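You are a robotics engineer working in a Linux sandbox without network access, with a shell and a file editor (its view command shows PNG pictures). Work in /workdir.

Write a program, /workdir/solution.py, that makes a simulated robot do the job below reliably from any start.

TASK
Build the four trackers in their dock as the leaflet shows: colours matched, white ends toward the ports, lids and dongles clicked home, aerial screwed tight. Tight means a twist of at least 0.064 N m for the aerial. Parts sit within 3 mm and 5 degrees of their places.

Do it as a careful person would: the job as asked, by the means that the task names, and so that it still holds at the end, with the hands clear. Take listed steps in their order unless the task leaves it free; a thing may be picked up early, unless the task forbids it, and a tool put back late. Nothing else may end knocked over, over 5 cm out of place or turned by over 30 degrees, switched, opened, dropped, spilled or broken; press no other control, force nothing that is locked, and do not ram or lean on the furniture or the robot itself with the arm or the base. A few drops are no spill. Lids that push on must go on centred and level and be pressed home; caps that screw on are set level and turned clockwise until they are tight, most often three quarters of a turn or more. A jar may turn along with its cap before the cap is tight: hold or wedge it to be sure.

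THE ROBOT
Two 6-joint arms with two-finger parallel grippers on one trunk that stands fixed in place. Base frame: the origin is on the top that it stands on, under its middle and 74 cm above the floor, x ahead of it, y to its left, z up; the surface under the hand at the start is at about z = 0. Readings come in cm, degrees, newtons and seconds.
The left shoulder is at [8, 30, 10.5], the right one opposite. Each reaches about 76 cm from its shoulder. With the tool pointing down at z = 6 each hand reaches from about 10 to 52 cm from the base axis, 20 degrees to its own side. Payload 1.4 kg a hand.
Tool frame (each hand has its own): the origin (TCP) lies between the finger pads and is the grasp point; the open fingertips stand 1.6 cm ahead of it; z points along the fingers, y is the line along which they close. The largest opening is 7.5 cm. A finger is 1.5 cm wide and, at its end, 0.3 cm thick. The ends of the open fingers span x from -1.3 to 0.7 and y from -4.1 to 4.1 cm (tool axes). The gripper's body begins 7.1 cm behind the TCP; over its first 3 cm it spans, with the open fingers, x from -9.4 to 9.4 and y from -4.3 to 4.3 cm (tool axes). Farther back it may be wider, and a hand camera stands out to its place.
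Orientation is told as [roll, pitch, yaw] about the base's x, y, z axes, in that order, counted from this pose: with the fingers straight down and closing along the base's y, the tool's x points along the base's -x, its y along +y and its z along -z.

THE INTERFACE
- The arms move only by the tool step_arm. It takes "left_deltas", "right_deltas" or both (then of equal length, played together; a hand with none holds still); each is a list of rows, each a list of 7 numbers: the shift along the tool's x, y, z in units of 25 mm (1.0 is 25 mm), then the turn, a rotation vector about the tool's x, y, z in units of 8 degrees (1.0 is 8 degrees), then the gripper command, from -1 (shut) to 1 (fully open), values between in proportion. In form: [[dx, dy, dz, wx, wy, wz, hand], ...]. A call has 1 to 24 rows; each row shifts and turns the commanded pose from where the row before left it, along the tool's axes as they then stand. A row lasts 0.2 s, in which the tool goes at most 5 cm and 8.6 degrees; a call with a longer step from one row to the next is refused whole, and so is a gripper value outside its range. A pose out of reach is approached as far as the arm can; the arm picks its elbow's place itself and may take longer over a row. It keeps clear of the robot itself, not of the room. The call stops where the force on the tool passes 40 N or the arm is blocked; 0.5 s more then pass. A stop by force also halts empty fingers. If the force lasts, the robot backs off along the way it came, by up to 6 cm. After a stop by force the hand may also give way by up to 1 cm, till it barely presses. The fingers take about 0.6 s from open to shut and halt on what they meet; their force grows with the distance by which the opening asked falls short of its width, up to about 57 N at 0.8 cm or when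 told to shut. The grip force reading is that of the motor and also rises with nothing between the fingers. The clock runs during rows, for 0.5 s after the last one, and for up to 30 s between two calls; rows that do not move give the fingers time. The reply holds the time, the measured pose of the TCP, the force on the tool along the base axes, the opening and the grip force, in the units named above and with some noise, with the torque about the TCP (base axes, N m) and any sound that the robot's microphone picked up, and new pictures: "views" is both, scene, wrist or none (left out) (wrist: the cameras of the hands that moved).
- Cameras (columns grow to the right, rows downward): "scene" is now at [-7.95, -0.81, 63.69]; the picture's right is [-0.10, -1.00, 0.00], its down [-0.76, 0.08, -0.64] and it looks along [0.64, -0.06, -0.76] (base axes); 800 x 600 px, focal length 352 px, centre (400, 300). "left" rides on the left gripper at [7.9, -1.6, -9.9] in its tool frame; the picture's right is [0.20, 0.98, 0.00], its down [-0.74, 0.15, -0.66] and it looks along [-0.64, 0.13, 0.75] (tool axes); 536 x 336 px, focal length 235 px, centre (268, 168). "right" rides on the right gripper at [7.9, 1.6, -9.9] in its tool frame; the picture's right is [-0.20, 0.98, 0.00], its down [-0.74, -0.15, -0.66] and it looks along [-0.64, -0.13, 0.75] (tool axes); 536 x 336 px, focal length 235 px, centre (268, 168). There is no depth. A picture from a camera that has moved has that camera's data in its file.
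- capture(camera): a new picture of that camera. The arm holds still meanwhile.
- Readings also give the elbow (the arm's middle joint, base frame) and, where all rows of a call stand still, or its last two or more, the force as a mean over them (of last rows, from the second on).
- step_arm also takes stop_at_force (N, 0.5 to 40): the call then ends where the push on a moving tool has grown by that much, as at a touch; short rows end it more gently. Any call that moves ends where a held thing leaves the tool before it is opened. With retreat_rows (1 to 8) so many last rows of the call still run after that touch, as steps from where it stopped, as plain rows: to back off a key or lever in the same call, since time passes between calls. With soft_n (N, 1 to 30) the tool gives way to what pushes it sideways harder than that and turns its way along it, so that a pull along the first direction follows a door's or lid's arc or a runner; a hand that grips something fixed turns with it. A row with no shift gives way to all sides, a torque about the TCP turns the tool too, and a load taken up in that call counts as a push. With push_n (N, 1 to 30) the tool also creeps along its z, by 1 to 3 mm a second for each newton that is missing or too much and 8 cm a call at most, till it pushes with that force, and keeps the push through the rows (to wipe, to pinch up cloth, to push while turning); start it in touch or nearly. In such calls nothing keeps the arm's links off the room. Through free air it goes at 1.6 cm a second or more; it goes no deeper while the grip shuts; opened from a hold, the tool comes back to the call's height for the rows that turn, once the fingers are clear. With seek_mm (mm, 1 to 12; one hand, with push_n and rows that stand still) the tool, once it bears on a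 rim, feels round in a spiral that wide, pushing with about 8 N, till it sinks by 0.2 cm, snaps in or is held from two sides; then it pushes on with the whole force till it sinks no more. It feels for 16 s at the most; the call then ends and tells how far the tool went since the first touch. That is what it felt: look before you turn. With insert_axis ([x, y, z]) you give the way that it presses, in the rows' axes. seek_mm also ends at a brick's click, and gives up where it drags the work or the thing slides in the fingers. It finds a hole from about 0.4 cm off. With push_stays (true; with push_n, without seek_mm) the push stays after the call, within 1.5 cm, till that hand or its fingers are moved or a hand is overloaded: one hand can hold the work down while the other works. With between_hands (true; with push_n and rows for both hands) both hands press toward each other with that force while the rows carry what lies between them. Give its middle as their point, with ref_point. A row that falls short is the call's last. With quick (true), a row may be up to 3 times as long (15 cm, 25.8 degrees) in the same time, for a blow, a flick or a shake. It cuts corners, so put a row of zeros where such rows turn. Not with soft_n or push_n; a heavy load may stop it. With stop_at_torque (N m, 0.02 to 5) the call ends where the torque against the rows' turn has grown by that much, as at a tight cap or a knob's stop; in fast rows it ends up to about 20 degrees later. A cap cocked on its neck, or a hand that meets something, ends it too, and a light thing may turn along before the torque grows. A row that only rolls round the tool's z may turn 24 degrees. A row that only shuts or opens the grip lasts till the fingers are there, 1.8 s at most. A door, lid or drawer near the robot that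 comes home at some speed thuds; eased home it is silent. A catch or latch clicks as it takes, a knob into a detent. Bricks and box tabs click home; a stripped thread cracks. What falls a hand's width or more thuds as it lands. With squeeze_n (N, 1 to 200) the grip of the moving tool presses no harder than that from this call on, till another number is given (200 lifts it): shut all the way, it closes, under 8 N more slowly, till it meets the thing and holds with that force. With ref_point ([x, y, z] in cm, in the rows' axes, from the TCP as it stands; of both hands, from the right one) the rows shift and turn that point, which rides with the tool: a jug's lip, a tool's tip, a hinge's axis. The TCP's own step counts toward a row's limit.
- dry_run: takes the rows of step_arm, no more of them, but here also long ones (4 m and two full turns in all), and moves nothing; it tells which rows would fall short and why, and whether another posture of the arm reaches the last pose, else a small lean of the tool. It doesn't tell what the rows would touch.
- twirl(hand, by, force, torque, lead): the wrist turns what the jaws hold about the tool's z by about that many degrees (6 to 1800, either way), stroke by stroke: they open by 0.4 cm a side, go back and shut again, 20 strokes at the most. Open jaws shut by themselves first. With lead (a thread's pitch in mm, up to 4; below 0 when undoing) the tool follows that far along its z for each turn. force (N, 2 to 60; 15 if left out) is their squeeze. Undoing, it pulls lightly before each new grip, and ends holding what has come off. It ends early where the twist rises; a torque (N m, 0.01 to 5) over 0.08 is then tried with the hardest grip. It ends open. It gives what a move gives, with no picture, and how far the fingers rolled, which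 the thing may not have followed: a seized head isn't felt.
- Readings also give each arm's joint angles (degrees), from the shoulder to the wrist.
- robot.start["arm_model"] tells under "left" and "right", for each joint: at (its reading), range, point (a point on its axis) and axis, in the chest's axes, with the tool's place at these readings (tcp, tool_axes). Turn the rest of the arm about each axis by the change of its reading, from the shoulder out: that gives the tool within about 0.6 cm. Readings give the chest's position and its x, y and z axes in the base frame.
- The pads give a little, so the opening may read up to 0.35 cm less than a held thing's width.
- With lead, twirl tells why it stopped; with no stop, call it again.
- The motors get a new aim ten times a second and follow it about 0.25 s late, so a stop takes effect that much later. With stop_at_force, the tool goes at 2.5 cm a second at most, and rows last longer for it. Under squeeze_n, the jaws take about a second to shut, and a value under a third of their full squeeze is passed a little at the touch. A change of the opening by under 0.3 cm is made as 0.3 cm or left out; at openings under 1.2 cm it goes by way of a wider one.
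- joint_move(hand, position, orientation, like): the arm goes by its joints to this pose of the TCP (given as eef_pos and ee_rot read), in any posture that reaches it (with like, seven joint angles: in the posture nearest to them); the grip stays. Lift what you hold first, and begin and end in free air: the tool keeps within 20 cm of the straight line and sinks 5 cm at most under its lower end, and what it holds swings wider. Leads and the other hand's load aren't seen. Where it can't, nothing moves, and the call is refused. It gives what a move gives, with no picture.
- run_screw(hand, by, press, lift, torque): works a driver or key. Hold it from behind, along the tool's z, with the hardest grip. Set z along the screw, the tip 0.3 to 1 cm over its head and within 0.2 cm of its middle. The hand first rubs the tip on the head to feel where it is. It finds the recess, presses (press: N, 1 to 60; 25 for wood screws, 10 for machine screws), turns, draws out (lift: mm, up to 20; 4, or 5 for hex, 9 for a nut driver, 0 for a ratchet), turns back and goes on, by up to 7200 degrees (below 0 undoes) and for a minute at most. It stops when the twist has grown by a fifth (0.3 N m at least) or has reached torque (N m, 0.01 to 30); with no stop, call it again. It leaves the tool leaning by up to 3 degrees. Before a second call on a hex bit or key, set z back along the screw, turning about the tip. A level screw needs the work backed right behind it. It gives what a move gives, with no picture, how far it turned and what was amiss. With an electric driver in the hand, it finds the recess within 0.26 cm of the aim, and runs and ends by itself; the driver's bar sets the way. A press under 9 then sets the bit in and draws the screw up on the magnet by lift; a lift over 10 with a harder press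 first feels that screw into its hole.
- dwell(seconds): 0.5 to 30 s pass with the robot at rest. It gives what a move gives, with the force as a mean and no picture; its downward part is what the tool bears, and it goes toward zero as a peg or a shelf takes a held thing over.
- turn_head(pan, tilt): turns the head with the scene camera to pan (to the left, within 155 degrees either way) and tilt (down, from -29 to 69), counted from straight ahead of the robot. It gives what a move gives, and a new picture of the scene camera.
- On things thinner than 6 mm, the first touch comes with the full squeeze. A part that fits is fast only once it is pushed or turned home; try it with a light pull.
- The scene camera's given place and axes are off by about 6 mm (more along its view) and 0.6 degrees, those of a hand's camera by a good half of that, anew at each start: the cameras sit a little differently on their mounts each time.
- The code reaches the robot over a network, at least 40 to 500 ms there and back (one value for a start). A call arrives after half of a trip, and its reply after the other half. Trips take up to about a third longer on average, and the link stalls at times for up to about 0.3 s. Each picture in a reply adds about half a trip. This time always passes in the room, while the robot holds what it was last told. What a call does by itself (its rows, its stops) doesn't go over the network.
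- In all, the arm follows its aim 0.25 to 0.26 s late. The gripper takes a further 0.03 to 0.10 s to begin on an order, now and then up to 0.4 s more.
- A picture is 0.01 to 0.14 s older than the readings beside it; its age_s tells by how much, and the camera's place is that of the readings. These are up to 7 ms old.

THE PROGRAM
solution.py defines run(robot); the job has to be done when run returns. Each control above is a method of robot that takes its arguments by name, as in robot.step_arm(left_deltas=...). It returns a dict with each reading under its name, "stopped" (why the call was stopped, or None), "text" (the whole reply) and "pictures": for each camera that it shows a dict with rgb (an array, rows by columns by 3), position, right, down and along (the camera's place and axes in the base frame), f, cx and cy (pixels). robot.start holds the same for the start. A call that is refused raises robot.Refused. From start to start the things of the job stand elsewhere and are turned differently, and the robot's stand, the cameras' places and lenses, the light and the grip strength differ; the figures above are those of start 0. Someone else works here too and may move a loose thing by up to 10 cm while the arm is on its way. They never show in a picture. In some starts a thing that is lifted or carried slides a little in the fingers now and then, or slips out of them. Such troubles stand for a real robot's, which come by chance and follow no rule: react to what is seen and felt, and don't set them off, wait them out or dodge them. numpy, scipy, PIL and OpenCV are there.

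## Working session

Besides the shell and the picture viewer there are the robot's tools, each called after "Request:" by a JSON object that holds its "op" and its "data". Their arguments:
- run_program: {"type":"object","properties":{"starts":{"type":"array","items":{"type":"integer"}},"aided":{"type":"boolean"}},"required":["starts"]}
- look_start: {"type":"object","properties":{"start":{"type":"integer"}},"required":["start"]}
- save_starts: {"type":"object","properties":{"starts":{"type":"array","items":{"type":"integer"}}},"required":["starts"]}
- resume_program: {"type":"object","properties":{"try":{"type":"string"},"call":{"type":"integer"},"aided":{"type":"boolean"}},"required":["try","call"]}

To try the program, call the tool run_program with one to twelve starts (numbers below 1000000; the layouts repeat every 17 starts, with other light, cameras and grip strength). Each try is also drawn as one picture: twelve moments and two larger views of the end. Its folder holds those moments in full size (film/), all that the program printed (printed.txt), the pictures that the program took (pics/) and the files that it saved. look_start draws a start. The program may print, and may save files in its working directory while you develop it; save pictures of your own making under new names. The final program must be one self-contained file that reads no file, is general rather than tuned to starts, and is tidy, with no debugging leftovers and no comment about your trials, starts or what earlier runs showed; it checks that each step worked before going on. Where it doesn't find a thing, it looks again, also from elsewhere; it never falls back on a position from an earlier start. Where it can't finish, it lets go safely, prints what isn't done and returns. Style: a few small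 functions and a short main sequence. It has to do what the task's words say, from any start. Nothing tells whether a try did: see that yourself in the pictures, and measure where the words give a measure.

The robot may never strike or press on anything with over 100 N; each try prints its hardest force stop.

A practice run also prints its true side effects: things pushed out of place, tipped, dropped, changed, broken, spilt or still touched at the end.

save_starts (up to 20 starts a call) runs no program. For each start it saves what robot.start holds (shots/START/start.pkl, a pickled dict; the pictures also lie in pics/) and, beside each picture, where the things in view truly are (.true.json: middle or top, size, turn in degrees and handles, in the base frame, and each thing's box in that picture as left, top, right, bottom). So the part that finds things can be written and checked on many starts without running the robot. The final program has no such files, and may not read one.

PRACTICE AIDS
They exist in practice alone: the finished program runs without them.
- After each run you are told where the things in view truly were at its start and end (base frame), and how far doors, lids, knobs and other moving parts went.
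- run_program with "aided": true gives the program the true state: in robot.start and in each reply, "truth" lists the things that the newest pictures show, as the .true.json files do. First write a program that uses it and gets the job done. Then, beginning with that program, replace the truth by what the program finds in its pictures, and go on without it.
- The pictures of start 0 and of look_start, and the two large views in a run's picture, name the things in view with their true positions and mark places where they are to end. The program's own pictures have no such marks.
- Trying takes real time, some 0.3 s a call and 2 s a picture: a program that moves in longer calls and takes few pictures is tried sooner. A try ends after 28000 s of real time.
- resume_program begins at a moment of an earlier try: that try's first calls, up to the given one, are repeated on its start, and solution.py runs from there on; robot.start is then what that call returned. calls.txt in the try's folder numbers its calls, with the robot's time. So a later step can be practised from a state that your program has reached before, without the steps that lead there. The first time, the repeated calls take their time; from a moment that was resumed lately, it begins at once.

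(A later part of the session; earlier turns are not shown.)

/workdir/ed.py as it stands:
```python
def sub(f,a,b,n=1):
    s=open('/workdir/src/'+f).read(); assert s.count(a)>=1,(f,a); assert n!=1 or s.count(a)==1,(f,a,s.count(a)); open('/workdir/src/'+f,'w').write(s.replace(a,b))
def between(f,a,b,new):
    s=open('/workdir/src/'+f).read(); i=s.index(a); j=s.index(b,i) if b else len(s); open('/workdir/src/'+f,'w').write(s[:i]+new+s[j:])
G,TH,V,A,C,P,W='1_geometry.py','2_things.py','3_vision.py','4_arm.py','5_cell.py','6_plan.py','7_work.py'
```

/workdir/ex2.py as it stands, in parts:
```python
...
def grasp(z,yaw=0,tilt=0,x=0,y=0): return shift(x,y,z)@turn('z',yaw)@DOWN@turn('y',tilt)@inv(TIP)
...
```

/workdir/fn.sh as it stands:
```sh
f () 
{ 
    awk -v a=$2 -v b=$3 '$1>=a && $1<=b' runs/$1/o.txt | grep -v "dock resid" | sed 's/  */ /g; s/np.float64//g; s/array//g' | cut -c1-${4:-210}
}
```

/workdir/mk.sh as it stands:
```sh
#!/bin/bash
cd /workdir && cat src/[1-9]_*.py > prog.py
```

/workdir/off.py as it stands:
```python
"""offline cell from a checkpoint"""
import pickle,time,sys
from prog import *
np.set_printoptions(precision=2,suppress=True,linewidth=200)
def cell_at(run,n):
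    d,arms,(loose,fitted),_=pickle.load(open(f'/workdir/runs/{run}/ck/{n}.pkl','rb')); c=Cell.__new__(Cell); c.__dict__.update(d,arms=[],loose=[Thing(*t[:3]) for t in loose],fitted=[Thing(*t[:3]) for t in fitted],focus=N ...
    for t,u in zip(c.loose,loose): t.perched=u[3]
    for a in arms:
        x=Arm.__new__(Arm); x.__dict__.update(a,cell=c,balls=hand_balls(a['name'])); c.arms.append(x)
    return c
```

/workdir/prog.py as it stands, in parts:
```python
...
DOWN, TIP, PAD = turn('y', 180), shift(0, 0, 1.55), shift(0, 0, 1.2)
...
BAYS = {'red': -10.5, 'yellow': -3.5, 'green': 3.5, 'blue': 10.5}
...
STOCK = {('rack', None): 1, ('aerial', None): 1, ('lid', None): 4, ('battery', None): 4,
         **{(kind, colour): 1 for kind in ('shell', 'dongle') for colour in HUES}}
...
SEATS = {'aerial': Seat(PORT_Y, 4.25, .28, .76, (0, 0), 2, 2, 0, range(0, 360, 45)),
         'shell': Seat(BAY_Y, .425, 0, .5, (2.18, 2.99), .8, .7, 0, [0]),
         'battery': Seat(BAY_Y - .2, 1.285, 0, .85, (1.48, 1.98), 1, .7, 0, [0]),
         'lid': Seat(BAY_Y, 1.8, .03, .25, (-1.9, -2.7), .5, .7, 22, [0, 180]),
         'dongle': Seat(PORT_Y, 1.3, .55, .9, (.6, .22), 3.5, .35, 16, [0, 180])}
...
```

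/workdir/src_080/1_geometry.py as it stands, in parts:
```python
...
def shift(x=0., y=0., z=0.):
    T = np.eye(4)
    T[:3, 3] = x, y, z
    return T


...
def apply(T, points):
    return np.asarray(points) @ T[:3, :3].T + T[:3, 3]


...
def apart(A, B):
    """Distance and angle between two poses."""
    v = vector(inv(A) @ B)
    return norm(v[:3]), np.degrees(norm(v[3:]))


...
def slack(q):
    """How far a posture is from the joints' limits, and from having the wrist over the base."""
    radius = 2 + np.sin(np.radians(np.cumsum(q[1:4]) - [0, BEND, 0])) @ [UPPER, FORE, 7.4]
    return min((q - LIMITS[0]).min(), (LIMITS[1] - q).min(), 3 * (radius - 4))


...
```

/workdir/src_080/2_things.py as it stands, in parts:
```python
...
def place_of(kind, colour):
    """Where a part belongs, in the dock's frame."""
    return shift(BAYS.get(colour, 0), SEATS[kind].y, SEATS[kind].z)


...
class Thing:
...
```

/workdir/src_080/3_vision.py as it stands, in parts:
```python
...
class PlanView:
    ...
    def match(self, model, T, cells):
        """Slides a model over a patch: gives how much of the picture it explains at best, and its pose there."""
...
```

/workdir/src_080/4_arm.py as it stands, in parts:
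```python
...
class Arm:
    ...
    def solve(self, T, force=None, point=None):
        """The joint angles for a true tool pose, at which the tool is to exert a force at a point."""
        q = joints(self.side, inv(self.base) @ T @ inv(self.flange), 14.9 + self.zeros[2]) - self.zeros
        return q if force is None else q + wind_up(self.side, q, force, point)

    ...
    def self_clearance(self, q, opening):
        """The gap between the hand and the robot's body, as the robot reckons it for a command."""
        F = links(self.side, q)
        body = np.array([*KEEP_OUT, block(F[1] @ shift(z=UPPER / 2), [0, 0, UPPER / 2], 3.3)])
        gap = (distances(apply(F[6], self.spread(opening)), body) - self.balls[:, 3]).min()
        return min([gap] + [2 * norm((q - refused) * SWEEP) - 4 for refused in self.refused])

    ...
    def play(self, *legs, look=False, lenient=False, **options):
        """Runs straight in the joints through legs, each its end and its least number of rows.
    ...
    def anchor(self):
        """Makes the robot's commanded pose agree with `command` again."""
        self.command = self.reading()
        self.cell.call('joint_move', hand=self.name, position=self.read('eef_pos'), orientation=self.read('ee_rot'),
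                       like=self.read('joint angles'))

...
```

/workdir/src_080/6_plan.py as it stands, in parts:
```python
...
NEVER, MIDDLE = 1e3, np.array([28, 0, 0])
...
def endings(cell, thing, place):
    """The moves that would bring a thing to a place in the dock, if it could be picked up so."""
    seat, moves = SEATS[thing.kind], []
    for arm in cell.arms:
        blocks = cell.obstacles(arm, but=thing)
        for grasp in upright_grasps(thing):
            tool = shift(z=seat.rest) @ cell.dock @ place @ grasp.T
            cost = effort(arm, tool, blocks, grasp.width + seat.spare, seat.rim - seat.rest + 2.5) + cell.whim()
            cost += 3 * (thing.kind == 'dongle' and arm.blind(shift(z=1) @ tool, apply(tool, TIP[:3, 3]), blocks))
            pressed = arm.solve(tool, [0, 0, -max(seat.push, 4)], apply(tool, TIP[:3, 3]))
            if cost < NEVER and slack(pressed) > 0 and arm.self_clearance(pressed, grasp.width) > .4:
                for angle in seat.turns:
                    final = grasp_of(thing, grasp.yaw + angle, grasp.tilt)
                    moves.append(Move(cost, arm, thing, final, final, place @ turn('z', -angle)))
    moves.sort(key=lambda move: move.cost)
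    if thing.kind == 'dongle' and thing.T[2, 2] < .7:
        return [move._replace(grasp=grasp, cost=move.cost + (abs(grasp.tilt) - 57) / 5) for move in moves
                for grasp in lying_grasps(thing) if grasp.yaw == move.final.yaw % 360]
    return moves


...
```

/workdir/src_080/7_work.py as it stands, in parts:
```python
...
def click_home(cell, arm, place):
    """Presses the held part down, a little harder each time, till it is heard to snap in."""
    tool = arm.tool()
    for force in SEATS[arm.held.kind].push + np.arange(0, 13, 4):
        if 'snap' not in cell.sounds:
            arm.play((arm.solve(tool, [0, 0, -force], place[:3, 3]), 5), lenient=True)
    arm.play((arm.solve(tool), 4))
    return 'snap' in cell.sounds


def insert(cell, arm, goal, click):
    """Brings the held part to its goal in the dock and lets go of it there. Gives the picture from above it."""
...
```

```bash
cd /workdir && cat fake.py | head -40; ls runs | grep -E "^0(68|76|80)_" | tr '\n' ' '; cat src/5_cell.py
```

```text
"""offline layouts for the planner"""
import pickle,os
from prog import *
from lay import *
from tv2 import tname
import tv2
def layout(s):
    f=f'/workdir/v/lay{s}.pkl'
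    if not os.path.exists(f):
        from tv1 import shot_of
        keep=tv2.run(s); th=truths(s); out=[]
        for t in th:
            n=tname(t)
            if n:
                T=shift(*t['centre'])@turn('z',t['yaw'])
                if n[0]=='dongle': T=T@(turn('x',90) if t['centre'][2]<.8 else turn('x',90)@turn('z',90))
                out.append((n,T))
        for k in keep:
            if k.quality>.6 and sum(n==k.name for n,_ in out)<STOCK[k.name] and all(norm(T[:2,3]-k.T[:2,3])>3.5 or n!=k.name for n,T in out): out.append((k.name,k.T))
        d=[t for t in th if 'dock' in t['name']][0]; W=shift(*d['centre'][:2],2.5)@turn('z',d['yaw'])
        l=[t for t in th if t['name']=='leaflet']
        if l: L=shift(*l[0]['centre'][:2])@turn('z',l[0]['yaw'])@shift(0,-9.65)
        else: L=max([find_leaflet(shot_of(views(s)[i])) for i in(4,5,6)],key=lambda x:x[1])[0]
        pickle.dump((W,L,out),open(f,'wb'))
    return pickle.load(open(f,'rb'))
if __name__=='__main__':
    for s in range(17):
        W,L,out=layout(s); print(s,len(out),W[:2,3],round(yaw_of(W)),L[:2,3].round(),round(yaw_of(L)))
068_start276 068_start277 068_start278 068_start279 068_start280 068_start281 068_start282 068_start283 068_start284 068_start285 076_start279 076_start286 076_start287 076_start288 076_start289 076_start290 076_start291 076_start292 080_start293 080_start294 080_start295 080_start296 080_start297 080_start298 080_start299 080_start300 080_start301 080_start309 # ---------------------------------------------------------------- The robot and what it knows of its surroundings

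# How far things may be off at first: the dock (x, y, turn), the head's camera, and each arm's base, zeros and hand.
UNKNOWN = np.r_[3, 3, .05, .5, .5, .9, [.009] * 3,
                np.tile([.3, .3, .3, .015, .015, .005, .5, .7, 1, 1.5, 2.5, 2.5, *[.04] * 3, *[.003] * 3], 2)]
UNEXPLAINED = doubt(.06, .06, .05, .12, .12, .12)
SURE, CLOSE = .55, 40  # the quality from which a sighting is trusted, and the distance of a close look
HEAD_AIMS = [(100, 69), (-100, 69), (45, 52), (-45, 52), (0, 52)]
FROM_BASE = norm(abs(PLAN[..., :2] - [6, 0]) - [0, 30], axis=2)


class Cell:
    """Holds the loose things, the fitted ones (in the dock's frame), and a running estimate of all that is UNKNOWN."""

    def __init__(self, robot):
        self.robot, self.reply, self.sounds = robot, robot.start, ''
        self.setbacks, self.slid, self.tight = 0, False, False
        self.arms = [Arm(self, name) for name in SIDE]
        self.loose, self.fitted, self.distrusted, self.origin, self.leaflet, self.focus = [], [], [], None, None, None
        self.belief, self.variance, self.head = np.zeros(45), np.eye(45), np.eye(4)

    def call(self, control, **arguments):
        try:
            self.reply = getattr(self.robot, control)(**arguments)
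        except self.robot.Refused as refusal:
            raise Trouble(f'{control} was refused: {refusal}')
        self.sounds += str(self.reply.get('heard', ''))
        return self.reply

    def assume(self, belief):
        error = belief * UNKNOWN
        self.dock, self.head = self.origin @ pose([*error[:2], 0, 0, 0, error[2]]), pose(error[3:9])
        for arm, part in zip(self.arms, error[9:].reshape(2, 18)):
            arm.assume(part)

    def assembly(self, dock=None):
        """The parts that are in the dock."""
        return [Thing(thing.name, (self.dock if dock is None else dock) @ thing.T) for thing in self.fitted]

    def furniture(self):
        return [block(self.dock @ shift(z=-DOCK_TOP / 2), DOCK.half * [1, 1, .5]),
                block(self.leaflet @ BOARD @ shift(0, 15.3, -3), [21, 15.3, 3]), *STAND]

    def obstacles(self, arm, but=None):
        """What an arm has to keep clear of while the other one is parked."""
        other = self.arms[arm is self.arms[0]]
        blocks = [b for thing in self.loose + self.assembly() if thing is not but for b in thing.blocks()]
        wall = block(self.leaflet @ shift(0, 31), [150, 10, 90])
        return np.array(blocks + self.furniture() + other.limbs(PARK) + [FOOT[other.name], wall])

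    def body(self, *arms):
        blocks = STAND + list(FOOT.values()) + [limb for arm in arms for limb in arm.limbs(arm.reading())]
        return [outline(b) for b in blocks]

    def whim(self):
        """A random cost, so that what has failed is not tried in just the same way again."""
        return rng.uniform(0, 2 * self.setbacks)

    def park(self, but=None):
        for arm in self.arms:
            if arm is not but and abs(arm.command - PARK).max() > 4:
                arm.travel(PARK)

    # Looking

    def sight_dock(self, shot, others=()):
        """Fits the dock in a picture and learns from it. Gives its pose as the picture has it, or None."""
        def expect(belief):
            self.assume(belief)
            return inv(shot.camera()) @ self.dock

        def linearise(belief):
            moved = [expect(belief + step) for step in 1e-3 * np.eye(45)]
            here = expect(belief)
            return here, np.array([vector(inv(here) @ T) for T in moved]).T / 1e-3

        here, H = linearise(self.belief)
        shot.T, others = shot.camera(), [(thing.model, thing.T) for thing in [*self.assembly(), *others]]
        prior = 3 * (H @ self.variance @ H.T + UNEXPLAINED) + doubt(.2, .2, .1, .2, .2, .4)
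        seen, agreed, information = fit_model(shot, DOCK, self.dock, prior, others, self.dock)
        if agreed < .55:
            return None
        seen, noise, belief = inv(shot.T) @ seen, inv(information + 1e-3 * np.eye(6)) + UNEXPLAINED, self.belief
        for again in (True, False):
            gain = self.variance @ H.T @ inv(H @ self.variance @ H.T + noise)
            belief = self.belief + gain @ (vector(inv(here) @ seen) + H @ (belief - self.belief))
            if again:
                here, H = linearise(belief)
        self.belief = belief
        self.variance = self.variance - gain @ H @ self.variance + np.diag([1e-5] * 3 + [1e-4] * 42)
        self.assume(belief)
        shot.T = shot.camera()
        return shot.T @ seen

    def distrust(self, thing, at_most=1.):
        """Lowers the trust in a sighting, and in later ones of that place from afar."""
        thing.quality = min(.6 * thing.quality, at_most)
        self.distrusted.append(thing)

    def notice(self, shot, reach):
        """Brings the loose things up to date with a picture, as far as `reach`. Only a close look rules a thing out."""
        eye, fresh = shot.T[:3, 3], []
        for thing in list(self.loose):
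            distance, shown = norm(thing.T[:3, 3] - eye), self.shown(shot, thing)
            if distance < reach and not thing.perched and shown > (.45 if thing.kind == 'rack' else .75):
                height = .15 if eye[2] - thing.T[2, 3] > .5 * distance else .7  # from the side, the arm's sag shows
                again = recognise(shot, thing.name, thing.T, doubt(.7, .7, height, 1, 1, 3), self.around(thing))
                if again.quality > SURE:
                    self.loose.remove(thing)
                    fresh.append(again)
                elif distance < CLOSE:
                    self.distrust(thing, 2 * again.quality)
        hidden = [outline(b) for b in self.furniture()[:2]]
        hidden += [apply(thing.T, CORNERS * thing.model.half) for thing in self.assembly()]
        region = (norm(PLAN - eye, axis=2) < reach) & (FROM_BASE < 72) & (apply(inv(self.leaflet), PLAN)[..., 1] < 20)
        view = PlanView(shot, 1, hidden, self.body(), region)
        self.cover = np.where(view.free & (self.cover <= 0), np.where(view.label >= BARE, 1, -1), self.cover)
        fresh += find_things(view, fresh + [thing for thing in self.loose if thing.quality > SURE], self.setbacks > 0)
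        for rack in [thing for thing in fresh if thing.kind == 'rack' and self.lacks(AERIAL, SURE)]:
            fresh.append(recognise(shot, AERIAL, rack.T @ SOCKET, doubt(.3, .3, .2, 1, 1, 3), [(rack.model, rack.T)]))
        for thing in fresh:
            if norm(thing.T[:3, 3] - eye) < CLOSE and thing.quality > SURE:
                self.distrusted = [other for other in self.distrusted if not thing.overlaps(other)]
            thing.quality *= .6 ** sum(map(thing.overlaps, self.distrusted))
        ranked, self.loose = sorted(fresh + self.loose, key=lambda thing: -thing.quality - .2 * (thing in fresh)), []
        for thing in ranked:
            least = .3 if self.lacks(thing.name, SURE) else SURE
            if thing.quality > least and not any(map(thing.overlaps, self.loose)):
                self.loose.append(thing)

    def count(self, name, quality):
        return sum(thing.name == name and thing.quality > quality for thing in self.loose + self.fitted)

    def lacks(self, name, quality=0):
        return self.count(name, quality) < STOCK[name]

    def shown(self, shot, thing):
        """The share of a thing that a picture should show."""
        eye, points = shot.T[:3, 3], apply(thing.T, thing.model.points)
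        depth = render(self.around(thing), eye, unit(points - eye))[0]
        return shot.shows(points) * np.mean(depth > norm(points - eye, axis=1) - 1.5)

    def around(self, thing):
        """The models that may hide a thing or show behind it."""
        others = [t for t in self.loose + self.assembly() if t.name != thing.name or not t.overlaps(thing)]
        near = [(t.model, t.T) for t in others if norm(t.T[:3, 3] - thing.T[:3, 3]) < 12]
        return near + [(DOCK, self.dock)] * bool(self.off_dock(thing) < 7)

    def off_dock(self, thing):
        return norm(np.maximum(abs(apply(inv(self.dock), thing.T[:3, 3])) - DOCK.half, 0)[:2])

    def head_shot(self, pan, tilt):
        picture = self.call('turn_head', pan=pan, tilt=tilt)['pictures']['scene']
        given = pose(vector(frame(picture['position'], unit(picture['down']), unit(picture['along']))))
        return Shot(picture, lambda: given @ self.head, self.body(*self.arms))

    def seek_dock(self, shots):
        """Searches pictures for the dock, wherever it may stand, and begins its estimate afresh."""
        fits = [fit_model(shot, DOCK, T, doubt(.5, .5, .6, .6, .6, 1.5), [(t.model, t.T) for t in self.assembly(T)])
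                for shot in shots for T in find_dock(shot)]
        dock, agreed, _ = max(fits, key=lambda found: found[1], default=(None, 0, None))
        if agreed < .55:
            raise Trouble('the dock is not to be seen')
        self.origin = shift(*dock[:2, 3], DOCK_TOP) @ turn('z', yaw_of(dock))
        self.belief[:3], self.variance[:3], self.variance[:, :3] = 0, 0, 0
        self.variance[:3, :3] = np.eye(3)
        for shot in shots:
            self.sight_dock(shot)

    def survey(self):
        """Parks the arms and looks over the whole table with the head. Gives the pictures."""
        self.park()
        shots = [self.head_shot(pan + rng.uniform(-8, 8) * (self.setbacks > 1), tilt) for pan, tilt in HEAD_AIMS][::-1]
        if self.origin is None or all([self.sight_dock(shot) is None for shot in shots[:3]]):
            self.seek_dock(shots[:3])
        for shot in shots:
            shot.T = shot.camera()
        self.leaflet = max((find_leaflet(shot) for shot in shots[:3]), key=lambda found: found[1])[0]
        self.cover = np.zeros(PLAN.shape[:2], np.float32)  # 1: bare table, -1: something else, 0: not in any picture
        self.visited = []
        for shot in shots:
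            self.notice(shot, 115)
        if self.lacks(AERIAL) and not self.setbacks:
            self.loose += [Thing(AERIAL, thing.T @ SOCKET, .5) for thing in self.loose if thing.kind == 'rack']
        return shots

    def audit(self):
        """Strikes off the fitted parts that are not in their places, judging each stack from its top."""
        shots = self.survey()
        for part in self.fitted[::-1]:
            if not any(part.overlaps(other) and other.T[2, 3] > part.T[2, 3] for other in self.fitted):
                thing = Thing(part.name, self.dock @ part.T)
                seen = [recognise(shot, thing.name, thing.T, doubt(.2, .2, .15, 2, 2, 2), self.around(thing), margin=9)
                        for shot in shots if self.shown(shot, thing) > .75]
                if seen and not any(found.quality > .45 and apart(found.T, thing.T)[0] < .5 for found in seen):
                    self.fitted.remove(part)

    def viewpoints(self, arm, target, margin, height):
        """Some postures from which a hand's camera has a point in view, from about this far above."""
        blocks, found = self.obstacles(arm), []
        for _ in range(2500):
            R = turn('z', rng.uniform(0, 360)) @ DOWN @ turn('y', rng.normal(0, 16)) @ turn('x', rng.normal(0, 13))
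            camera = R @ arm.mount
            ray = camera[:3, :3] @ [rng.uniform(-.5, .5), rng.uniform(-.45, 0), 1]
            T = shift(*target + ray * rng.uniform(.8, 1.2) * height / min(ray[2], -.01) - camera[:3, 3]) @ R
            q = arm.solve(T)
            if unit(ray)[2] < -.4 and slack(q) > 5 and arm.clearance(q, blocks, 7.5, floor=1.5) > margin:
                found += [q] * bool(arm.self_clearance(q, 7.5) > 2.5)
            if len(found) == 25:
                break
        return sorted(found, key=lambda q: norm(arm.tool(q)[:3, 3] - target))[:15]

    def view_anew(self, arm, target, margin, height, been):
        """A hand's picture of a point, from a side unlike those that the hand has been at."""
        choices = self.viewpoints(arm, target, margin, height)
        if choices:
            self.park(but=arm)
            been.append(max(choices, key=lambda q: min((norm(q - other) for other in been), default=0)))
            return arm.travel(been[-1], 7.5, margin, look=True)

    def calibrate(self, arm):
        """Shows the dock to a hand's camera from several sides."""
        been, sighted = [], 0
        for _ in range(12):
            target = apply(self.dock, [rng.uniform(-8, 8), 0, 0])
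            shot = self.view_anew(arm, target, 3 if sighted < 2 else 2, 18.5, been)
            if shot and arm.outlined < .6:
                arm.mount, arm.outlined = camera_mount(self.reply['pictures'][arm.name], arm.name)
            sighted += bool(shot) and arm.outlined >= .6 and self.sight_dock(shot) is not None
            if sighted == 6:
                return
        if sighted < 3:
            raise Trouble(f'the {arm.name} hand cannot see the dock')

    def locate(self, lost):
        """Looks from three sides for a part that may have fallen or been knocked over near its last known place."""
        near, been, shots = lost.T[:3, 3] * [1, 1, 0], [], []
        for arm in sorted(self.arms, key=lambda arm: -arm.side * near[1]):
            shots = shots or [shot for _ in range(3) if (shot := self.view_anew(arm, near + [0, 0, 2], 3.5, 21, been))]
        known = [thing for thing in self.loose if thing is not lost]
        for shot in shots:
            vivid = cv2.dilate(np.float32(np.ptp(shot.rgb, axis=2) > .2 + .2 * shot.rgb.max(2)), np.ones((9, 9)))
            shot.free = shot.without([outline(self.furniture()[1])]) * np.maximum(shot.without(self.body()), vivid)
            self.sight_dock(shot)
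        scene = [(DOCK, self.dock), *((t.model, t.T) for t in known + self.assembly() if norm(t.T[:3, 3] - near) < 28)]
        if shots:
            thing = fallen(shots, scene, lost.name, near)
            self.loose = known + [thing] * bool(thing)
            self.distrusted += [lost] * (not thing)

    def explore(self):
        """Looks with a hand at a doubtful thing, or else at the likeliest place that no picture has explained."""
        points, cover = PLAN[::5, ::5], self.cover[::5, ::5]
        known = self.furniture() + list(FOOT.values()) + [b for thing in self.loose for b in thing.blocks()]
        likely = (distances(points.reshape(-1, 3), np.array(known)).min(0) > 2.5).reshape(cover.shape) & (cover <= 0)
        likely = cv2.blur(np.float32(likely & (FROM_BASE[::5, ::5] < 62)), (4, 4))
        likely *= apply(inv(self.leaflet), points)[..., 1] < 10
        table = cv2.GaussianBlur(cover, (0, 0), 7) / (cv2.GaussianBlur(abs(cover), (0, 0), 7) + .03)
        likely *= np.exp(4 * table - (norm(points - self.dock[:3, 3], axis=2) / 45) ** 2)
        doubtful = [t.T[:3, 3] for t in sorted(self.loose, key=lambda t: t.quality)
                    if (self.lacks(t.name, SURE) if t.quality <= SURE else self.count(t.name, SURE) > STOCK[t.name])]
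        doubtful = [point for point in doubtful if all(norm(point - other) > 2 for other in self.visited)]
        target = doubtful[0] if doubtful else points.reshape(-1, 3)[likely.argmax()]
        self.cover[norm(PLAN - target, axis=2) < 4] = 1
        self.visited.append(target)
        for arm in sorted(self.arms, key=lambda arm: -arm.side * target[1]):
            for q in sorted(self.viewpoints(arm, target, 4, 24), key=lambda q: apart(arm.tool(q), self.dock)[0])[:1]:
                self.park(but=arm)
                return self.notice(arm.travel(q, 7.5, 2.5, look=True), 42)

    def take_stock(self):
        """Looks for all that the head has not made out."""
        for _ in range(8):
            if any(self.lacks(name, SURE) for name in STOCK):
                self.explore()

    def find(self, name):
        """The loose things of this name, fallen ones before all. If none is known, looks again, and from elsewhere."""
        for search in range(14):
            found = [thing for thing in self.loose if thing.name == name and (thing.quality > SURE or search > 9)]
            if found:
                return [t for t in found if t.perched or t.upset() or not self.off_dock(t)][:1] or found
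            if search == 1:
                self.survey()
            elif search in (5, 9):
                lost = [thing.T for thing in self.distrusted if thing.name == name and search == 5]
                self.locate(Thing(name, [self.dock, *lost][-1]))
            elif search or any(thing.name == name for thing in self.loose):
                self.explore()
        raise Trouble('it is not to be found')
```

```bash
cd /workdir && export OMP_NUM_THREADS=1 && cat > t65.py <<'E'
from off import *
import glob,os,re
runs=['076_start%d'%s for s in range(286,293)]+['080_start%d'%s for s in range(293,302)]+['068_start285']
for run in runs:
    s=int(run.split('start')[1]); out=[]
    seen=set()
    for line in open(f'runs/{run}/o.txt'):
        m=re.match(r"\s*(\d+)\s+\d+\s+=== install \('(\w+)', ('\w+'|None)\) (\S+)",line)
        if not m or m[2] not in('lid','dongle','shell','battery'): continue
        n=int(m[1]); kind=m[2]; x=float(m[4])
        if (kind,x) in seen or not os.path.exists(f'runs/{run}/ck/{n}.pkl'): continue
        seen.add((kind,x))
        c=cell_at(run,n); c.setbacks=0
        colour=min(BAYS,key=lambda k:abs(BAYS[k]-x)); place=place_of(kind,colour); name=(kind,colour) if (kind,colour) in STOCK else (kind,None)
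        thing=Thing(name,c.dock@place); seat=SEATS[kind]; L=[]
        for mv in endings(c,thing,place):
            tool=shift(z=seat.rest)@c.dock@mv.goal@mv.final.T
            own=mv.arm.self_clearance(mv.arm.solve(tool,[0,0,-max(seat.push,4)],apply(tool,TIP[:3,3])),mv.final.width)
            L.append((mv.cost,mv.cost+2*max(0,2-own)**2,own))
        if not L: out.append(f'{kind[:3]}{colour[0]} NONE'); continue
        a=min(L); b=min(L,key=lambda l:l[1])
        if a[2]<2: out.append(f'{kind[:3]}{colour[0]} {a[0]:.1f}/{a[2]:.1f}->{b[1]:.1f}/{b[2]:.1f}')
    print(s,s%17,' | '.join(out),flush=True)
E
time python3 t65.py
```

```text
286 14 
287 15 
288 16 
289 0 
290 1 
291 2 
292 3 
293 4 
294 5 
295 6 
296 7 
297 8 
298 9 
299 10 
300 11 batr 0.0/2.0->0.0/2.0 | lidr 0.0/1.3->0.0/1.9
301 12 
285 13 lidb 0.0/1.9->0.0/1.9 | donb 0.2/0.5->2.2/1.5 | dong 0.4/1.5->0.6/1.7
real	1m6.615s
user	1m5.031s
sys	0m0.642s
```

```bash
cd /workdir && python3 - <<'E'
from ed import *
sub(P,"""            if cost < NEVER and slack(pressed) > 0 and arm.self_clearance(pressed, grasp.width) > .4:
                for angle in seat.turns:""","""            if cost < NEVER and slack(pressed) > 0 and (own := arm.self_clearance(pressed, grasp.width)) > .4:
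                cost += 2 * max(0, 2 - own) ** 2
                for angle in seat.turns:""")
sub(W,"""    arm.play((arm.solve(tool), 4))
    return 'snap' in cell.sounds
""","""    arm.play((arm.solve(tool), 4))
    if apart(arm.tool(), tool)[0] > 1:  # near its own body, the robot may have cut the push short
        arm.anchor()
    return 'snap' in cell.sounds
""")
E
./mk.sh; . ./fn.sh; grep -n "PRINT\|!!" runs/080_start301/o.txt runs/080_start309/o.txt runs/080_start297/o.txt | cut -c1-200; grep "feel_in\|=== install\|plan \|click\|gauge" runs/080_start301/o.txt | sed 's/  */ /g' | cut -c1-150 | tail -75
```

```text
runs/080_start301/o.txt:134: 115   447 !! install it does not go in
runs/080_start301/o.txt:135: 115   447 PRINT Trying again: it does not go in.
runs/080_start301/o.txt:197: 175   621   !! play it has slipped from the fingers
runs/080_start301/o.txt:198: 175   621  !! set_down it has slipped from the fingers
runs/080_start301/o.txt:199: 175   621 !! install it has slipped from the fingers
runs/080_start301/o.txt:200: 175   621 PRINT Trying again: it has slipped from the fingers.
runs/080_start301/o.txt:334: 300   981 !! install it does not go in
runs/080_start301/o.txt:335: 300   981 PRINT Trying again: it does not go in.
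runs/080_start301/o.txt:577: 590  1672 PRINT All four trackers are built.
runs/080_start309/o.txt:126: 128   512  !! sight it is not to be seen in the fingers
runs/080_start309/o.txt:127: 128   512 !! install it is not to be seen in the fingers
runs/080_start309/o.txt:128: 128   512 PRINT Trying again: it is not to be seen in the fingers.
runs/080_start309/o.txt:270: 266   913   !! play it has slipped from the fingers
runs/080_start309/o.txt:271: 266   913  !! take it has slipped from the fingers
runs/080_start309/o.txt:272: 266   913 !! install it has slipped from the fingers
runs/080_start309/o.txt:273: 266   913 PRINT Trying again: it has slipped from the fingers.
runs/080_start309/o.txt:476: 525  1556 PRINT All four trackers are built.
runs/080_start297/o.txt:213: 221   822    !! play the right arm stopped: out of reach
runs/080_start297/o.txt:214: 221   822   !! straddle the right arm stopped: out of reach
runs/080_start297/o.txt:215: 221   822  !! take the right arm stopped: out of reach
runs/080_start297/o.txt:216: 221   822 !! install the right arm stopped: out of reach
runs/080_start297/o.txt:217: 221   822 PRINT Trying again: the right arm stopped: out of reach.
runs/080_start297/o.txt:446: 510  1596 PRINT All four trackers are built.
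 147 544 === install ('shell', 'green') 3.5 real 390s
 147 544 plan 0.8s right ('shell', 'green') [38.5 3.6 0.9] q0.95 yaw 270 tilt -8 -8 cost 1.7 [ 3.5 -2.2] 
 158 578 feel_in False mm [10.3, -0.3, 3.8] deg [-0.3, -1.8, -0.4] push 3.5 [ 1. -1.]
 164 596 feel_in True mm [-0.3, -0.2, -0.1] deg [-0.4, -0.4, 0.3] push 3.1 [-1. 1.]
 167 600 === install ('shell', 'yellow') -3.5 real 426s
 167 600 plan 0.4s left ('shell', 'yellow') [19.6 24.3 0.7] q0.90 yaw 0 tilt 0 0 cost 0.0 ASIDE [29.5 0. ] up [0. 0. 1.]->[0. 0. 1.]
 191 667 === install ('shell', 'yellow') -3.5 real 480s
 191 667 plan 0.6s right ('shell', 'yellow') [30. 3.7 0.8] q0.92 yaw 270 tilt -8 -8 cost 1.3 [-3.5 -2.2] 
 202 709 feel_in True mm [0.8, -0.1, 1.6] deg [-0.1, 0.2, -0.4] push 3.5 [ 1. -1.]
 205 712 === install ('shell', 'red') -10.5 real 506s
 205 712 plan 1.0s left ('shell', 'red') [53.1 12.8 0.9] q0.81 yaw 90 tilt -16 -16 cost 3.6 ASIDE [27. 0.] up [ 0. -0. 1.]->[0. 0. 1.]
 217 739 plan 0.6s right ('shell', 'red') [27. 0. 0.9] q1.00 yaw 90 tilt 0 0 cost 0.0 [-10.5 -2.2] 
 228 775 feel_in True mm [0.9, -0.9, 1.1] deg [-0.9, -0.1, 0.2] push 3.5 [1. 1.]
 231 778 === install ('battery', None) 10.5 real 542s
 231 778 plan 2.9s right ('battery', None) [ 36.9 -14.6 0.6] q0.98 yaw 180 tilt 0 0 cost 0.0 [10.5 -2.4] 
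 241 809 feel_in False mm [-0.8, -1.4, 4.5] deg [-0.3, -0.1, -0.1] push 3.5 [-1. -1.]
 247 828 feel_in True mm [-1.2, 0.4, 4.2] deg [-0.4, 0.3, 0.0] push 4.3 [-1. 1.]
 250 831 === install ('battery', None) 3.5 real 577s
 250 831 plan 0.8s right ('battery', None) [ 9. -8.4 0.7] q0.87 yaw 90 tilt -16 -16 cost 2.5 [ 3.5 -2.4] 
 261 868 feel_in True mm [-1.4, 1.3, 3.0] deg [-0.3, -0.1, -0.1] push 3.5 [-1. 1.]
 264 872 === install ('battery', None) -3.5 real 602s
 264 872 plan 1.3s right ('battery', None) [41.1 13.7 0.7] q0.93 yaw 270 tilt -31 -31 cost 9.2 [-3.5 -2.4] 
 274 906 feel_in False mm [1.4, -0.2, 5.0] deg [-0.2, 0.3, -0.2] push 3.5 [ 1. -1.]
 280 924 feel_in False mm [-0.3, 0.9, 5.3] deg [-0.6, 0.4, -0.1] push 4.3 [-1. 1.]
 286 942 feel_in False mm [-0.5, -1.8, 4.8] deg [-0.9, 0.1, -0.1] push 5.1 [-1. -1.]
 292 960 feel_in False mm [1.5, 1.4, 4.7] deg [-0.4, 0.2, -0.2] push 5.9 [1. 1.]
 298 978 feel_in False mm [-0.5, -0.3, 4.6] deg [-0.3, 0.4, 0.1] push 6.7 [-1. -1.]
 319 1038 === install ('battery', None) -3.5 real 728s
 319 1038 plan 0.9s right ('battery', None) [29.3 -0.3 0.8] q0.91 yaw 180 tilt -16 -16 cost 4.0 [-3.5 -2.4] 
 329 1077 feel_in True mm [2.0, -0.8, 2.5] deg [-0.4, -0.5, 0.1] push 3.5 [-1. -1.]
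 332 1081 === install ('battery', None) -10.5 real 751s
 332 1081 plan 1.9s left ('battery', None) [35.1 27.1 1.1] q0.94 yaw 0 tilt 0 0 cost 0.3 ASIDE [27. 3.] up [ 0. -0. 1.]->[0. 0. 1.]
 343 1104 plan 0.5s right ('battery', None) [27. 3. 0.8] q1.00 yaw 180 tilt 0 0 cost 0.3 [-10.5 -2.4] 
 354 1142 feel_in True mm [1.4, -0.9, 1.5] deg [-0.2, 0.0, -0.3] push 3.5 [ 1. -1.]
 357 1145 === install ('lid', None) 10.5 real 786s
 357 1145 plan 0.9s right ('lid', None) [ 22.9 -51.6 0.5] q0.96 yaw 270 tilt 0 0 cost 0.0 [10.5 -2.2] 
 367 1177 feel_in False mm [3.9, 0.9, 2.5] deg [0.7, -0.8, -0.0] push 3.5 [-1. -1.]
 373 1196 feel_in True mm [-0.5, 0.3, 0.5] deg [-0.2, 0.4, 0.2] push 3.1 [1. 1.]
 375 1199 click True 1 mm [-0.3, 0.8, 0.0] deg [0.1, 0.3, 0.2]
 378 1202 === install ('lid', None) 3.5 real 826s
 378 1202 plan 2.1s right ('lid', None) [ 44.9 -43.4 0.6] q0.95 yaw 180 tilt -8 -8 cost 0.6 [ 3.5 -2.2] 
 389 1235 feel_in True mm [1.3, -0.8, 0.5] deg [-0.7, -0.4, 0.3] push 3.5 [-1. 1.]
 391 1238 click True 1 mm [1.3, -1.4, -0.2] deg [-0.4, -0.4, 0.2]
 394 1241 === install ('lid', None) -3.5 real 854s
 394 1241 plan 0.6s right ('lid', None) [ 14.9 -42.9 0.5] q0.75 yaw 360 tilt 0 0 cost 0.0 [-3.5 -2.2] 
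 404 1273 feel_in True mm [-1.1, 1.1, 0.1] deg [0.9, 0.4, -0.3] push 3.5 [ 1. -1.]
 406 1276 click True 1 mm [-1.1, 1.0, -0.3] deg [0.6, 0.2, -0.4]
 409 1279 === install ('lid', None) -10.5 real 877s
 409 1279 plan 2.3s right ('lid', None) [ 62.1 -56.5 0.7] q0.97 yaw 270 tilt -45 -45 cost 19.7 ASIDE [27. 0.] up [0. 0. 1.]->[0. 0. 1.]
 425 1312 plan 0.2s right ('lid', None) [27. 0. 0.7] q1.00 yaw 270 tilt 0 0 cost 0.0 [-10.5 -2.2] 
 435 1342 feel_in True mm [0.6, 2.1, 1.0] deg [1.1, -0.3, 0.0] push 3.5 [-1. -1.]
 437 1345 click True 1 mm [0.8, 1.4, 0.6] deg [1.5, -0.2, -0.4]
 440 1348 === install ('dongle', 'blue') 10.5 real 914s
 440 1348 plan 1.7s right ('dongle', 'blue') [ 43. -69.9 0.6] q0.89 yaw 180 tilt -24 -24 cost 13.3 ASIDE [27. 0.] up [-0. 1. 0.]->[0. 1. 0.]
 441 1355 plan 0.2s right ('dongle', 'blue') [ 43.2 -71.4 0.8] q0.88 yaw 90 tilt 57 0 cost 5.4 [10.5 4.4] 
 460 1390 gauge 0.68 mm [0.0, -15.0, 7.7] deg [-53.9, 0.0, 0.1] im158 held [ 0.15 -0. 3.16] tilt 3
 466 1413 feel_in False mm [2.8, -5.3, 7.8] deg [-1.4, -0.3, -0.2] push 3.5 [ 1. -1.]
 467 1414 gauge 0.83 mm [0.0, -0.0, 0.7] deg [1.2, -0.1, -0.0] im162 held [ 0.19 -0.01 3.13] tilt 5
 473 1433 feel_in True mm [-0.3, -0.1, 5.3] deg [-0.4, 0.0, 0.0] push 3.1 [-1. -1.]
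 476 1438 click True 2 mm [0.7, -1.7, -0.7] deg [-0.9, -0.5, -0.2]
 479 1441 === install ('dongle', 'green') 3.5 real 971s
 479 1441 plan 0.4s right ('dongle', 'green') [ 22.4 -44.4 0.7] q0.88 yaw 270 tilt -78 0 cost 5.3 [3.5 4.4] 
 499 1472 gauge 0.79 mm [-0.2, -18.1, 13.7] deg [-70.8, -0.3, 0.2] true-est in dock [-0.1, -0.3, 0.7] tilt 9/7 im169 held [-0.12 -0.02 3.18] tilt -7
 506 1499 feel_in True mm [0.6, 1.8, 6.0] deg [0.3, 0.1, -0.2] push 3.5 [ 1. -1.]
 509 1504 click True 2 mm [1.9, 2.4, 0.9] deg [-0.1, -0.4, 0.0]
 512 1508 === install ('dongle', 'yellow') -3.5 real 1012s
 512 1508 plan 0.4s right ('dongle', 'yellow') [ 37.9 -39.2 0.6] q0.94 yaw 90 tilt 66 0 cost 5.1 [-3.5 4.4] 
 537 1553 gauge 0.84 mm [0.3, -12.2, 13.5] deg [-62.3, 0.1, -0.1] true-est in dock [-0.9, -0.1, 0.6] tilt 5/3 im176 held [ 0.28 -0.03 2.73] tilt 4
 544 1580 feel_in True mm [0.3, 0.8, 4.7] deg [-0.1, -0.4, -0.0] push 3.5 [-1. -1.]
 547 1584 click True 2 mm [1.3, 0.1, 0.0] deg [-0.7, -1.1, -0.1]
 550 1588 === install ('dongle', 'red') -10.5 real 1056s
 550 1588 plan 0.3s right ('dongle', 'red') [ 21.7 -61.3 0.6] q0.75 yaw 270 tilt -90 0 cost 6.6 [-10.5 4.4] 
 571 1622 gauge 0.79 mm [-0.3, -18.8, 17.4] deg [-86.1, -0.2, 0.3] true-est in dock [-0.5, -0.8, 0.6] tilt 6/3 im183 held [-0.14 -0.03 3.25] tilt -4
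 578 1647 feel_in True mm [0.7, 1.8, 5.5] deg [0.4, 0.0, -0.1] push 3.5 [ 1. -1.]
 581 1652 click True 2 mm [0.9, 1.8, 0.9] deg [0.3, -0.3, 0.1]
```

```bash
cd /workdir && cp dev_solution.py solution.py && cat solution.py && python3 -c "import prog"
```

```text
import sys
sys.path.insert(0, '/workdir')
import dbg
dbg.VERB, dbg.KEEP = True, True
def run(robot):
    dbg.main(robot)
```

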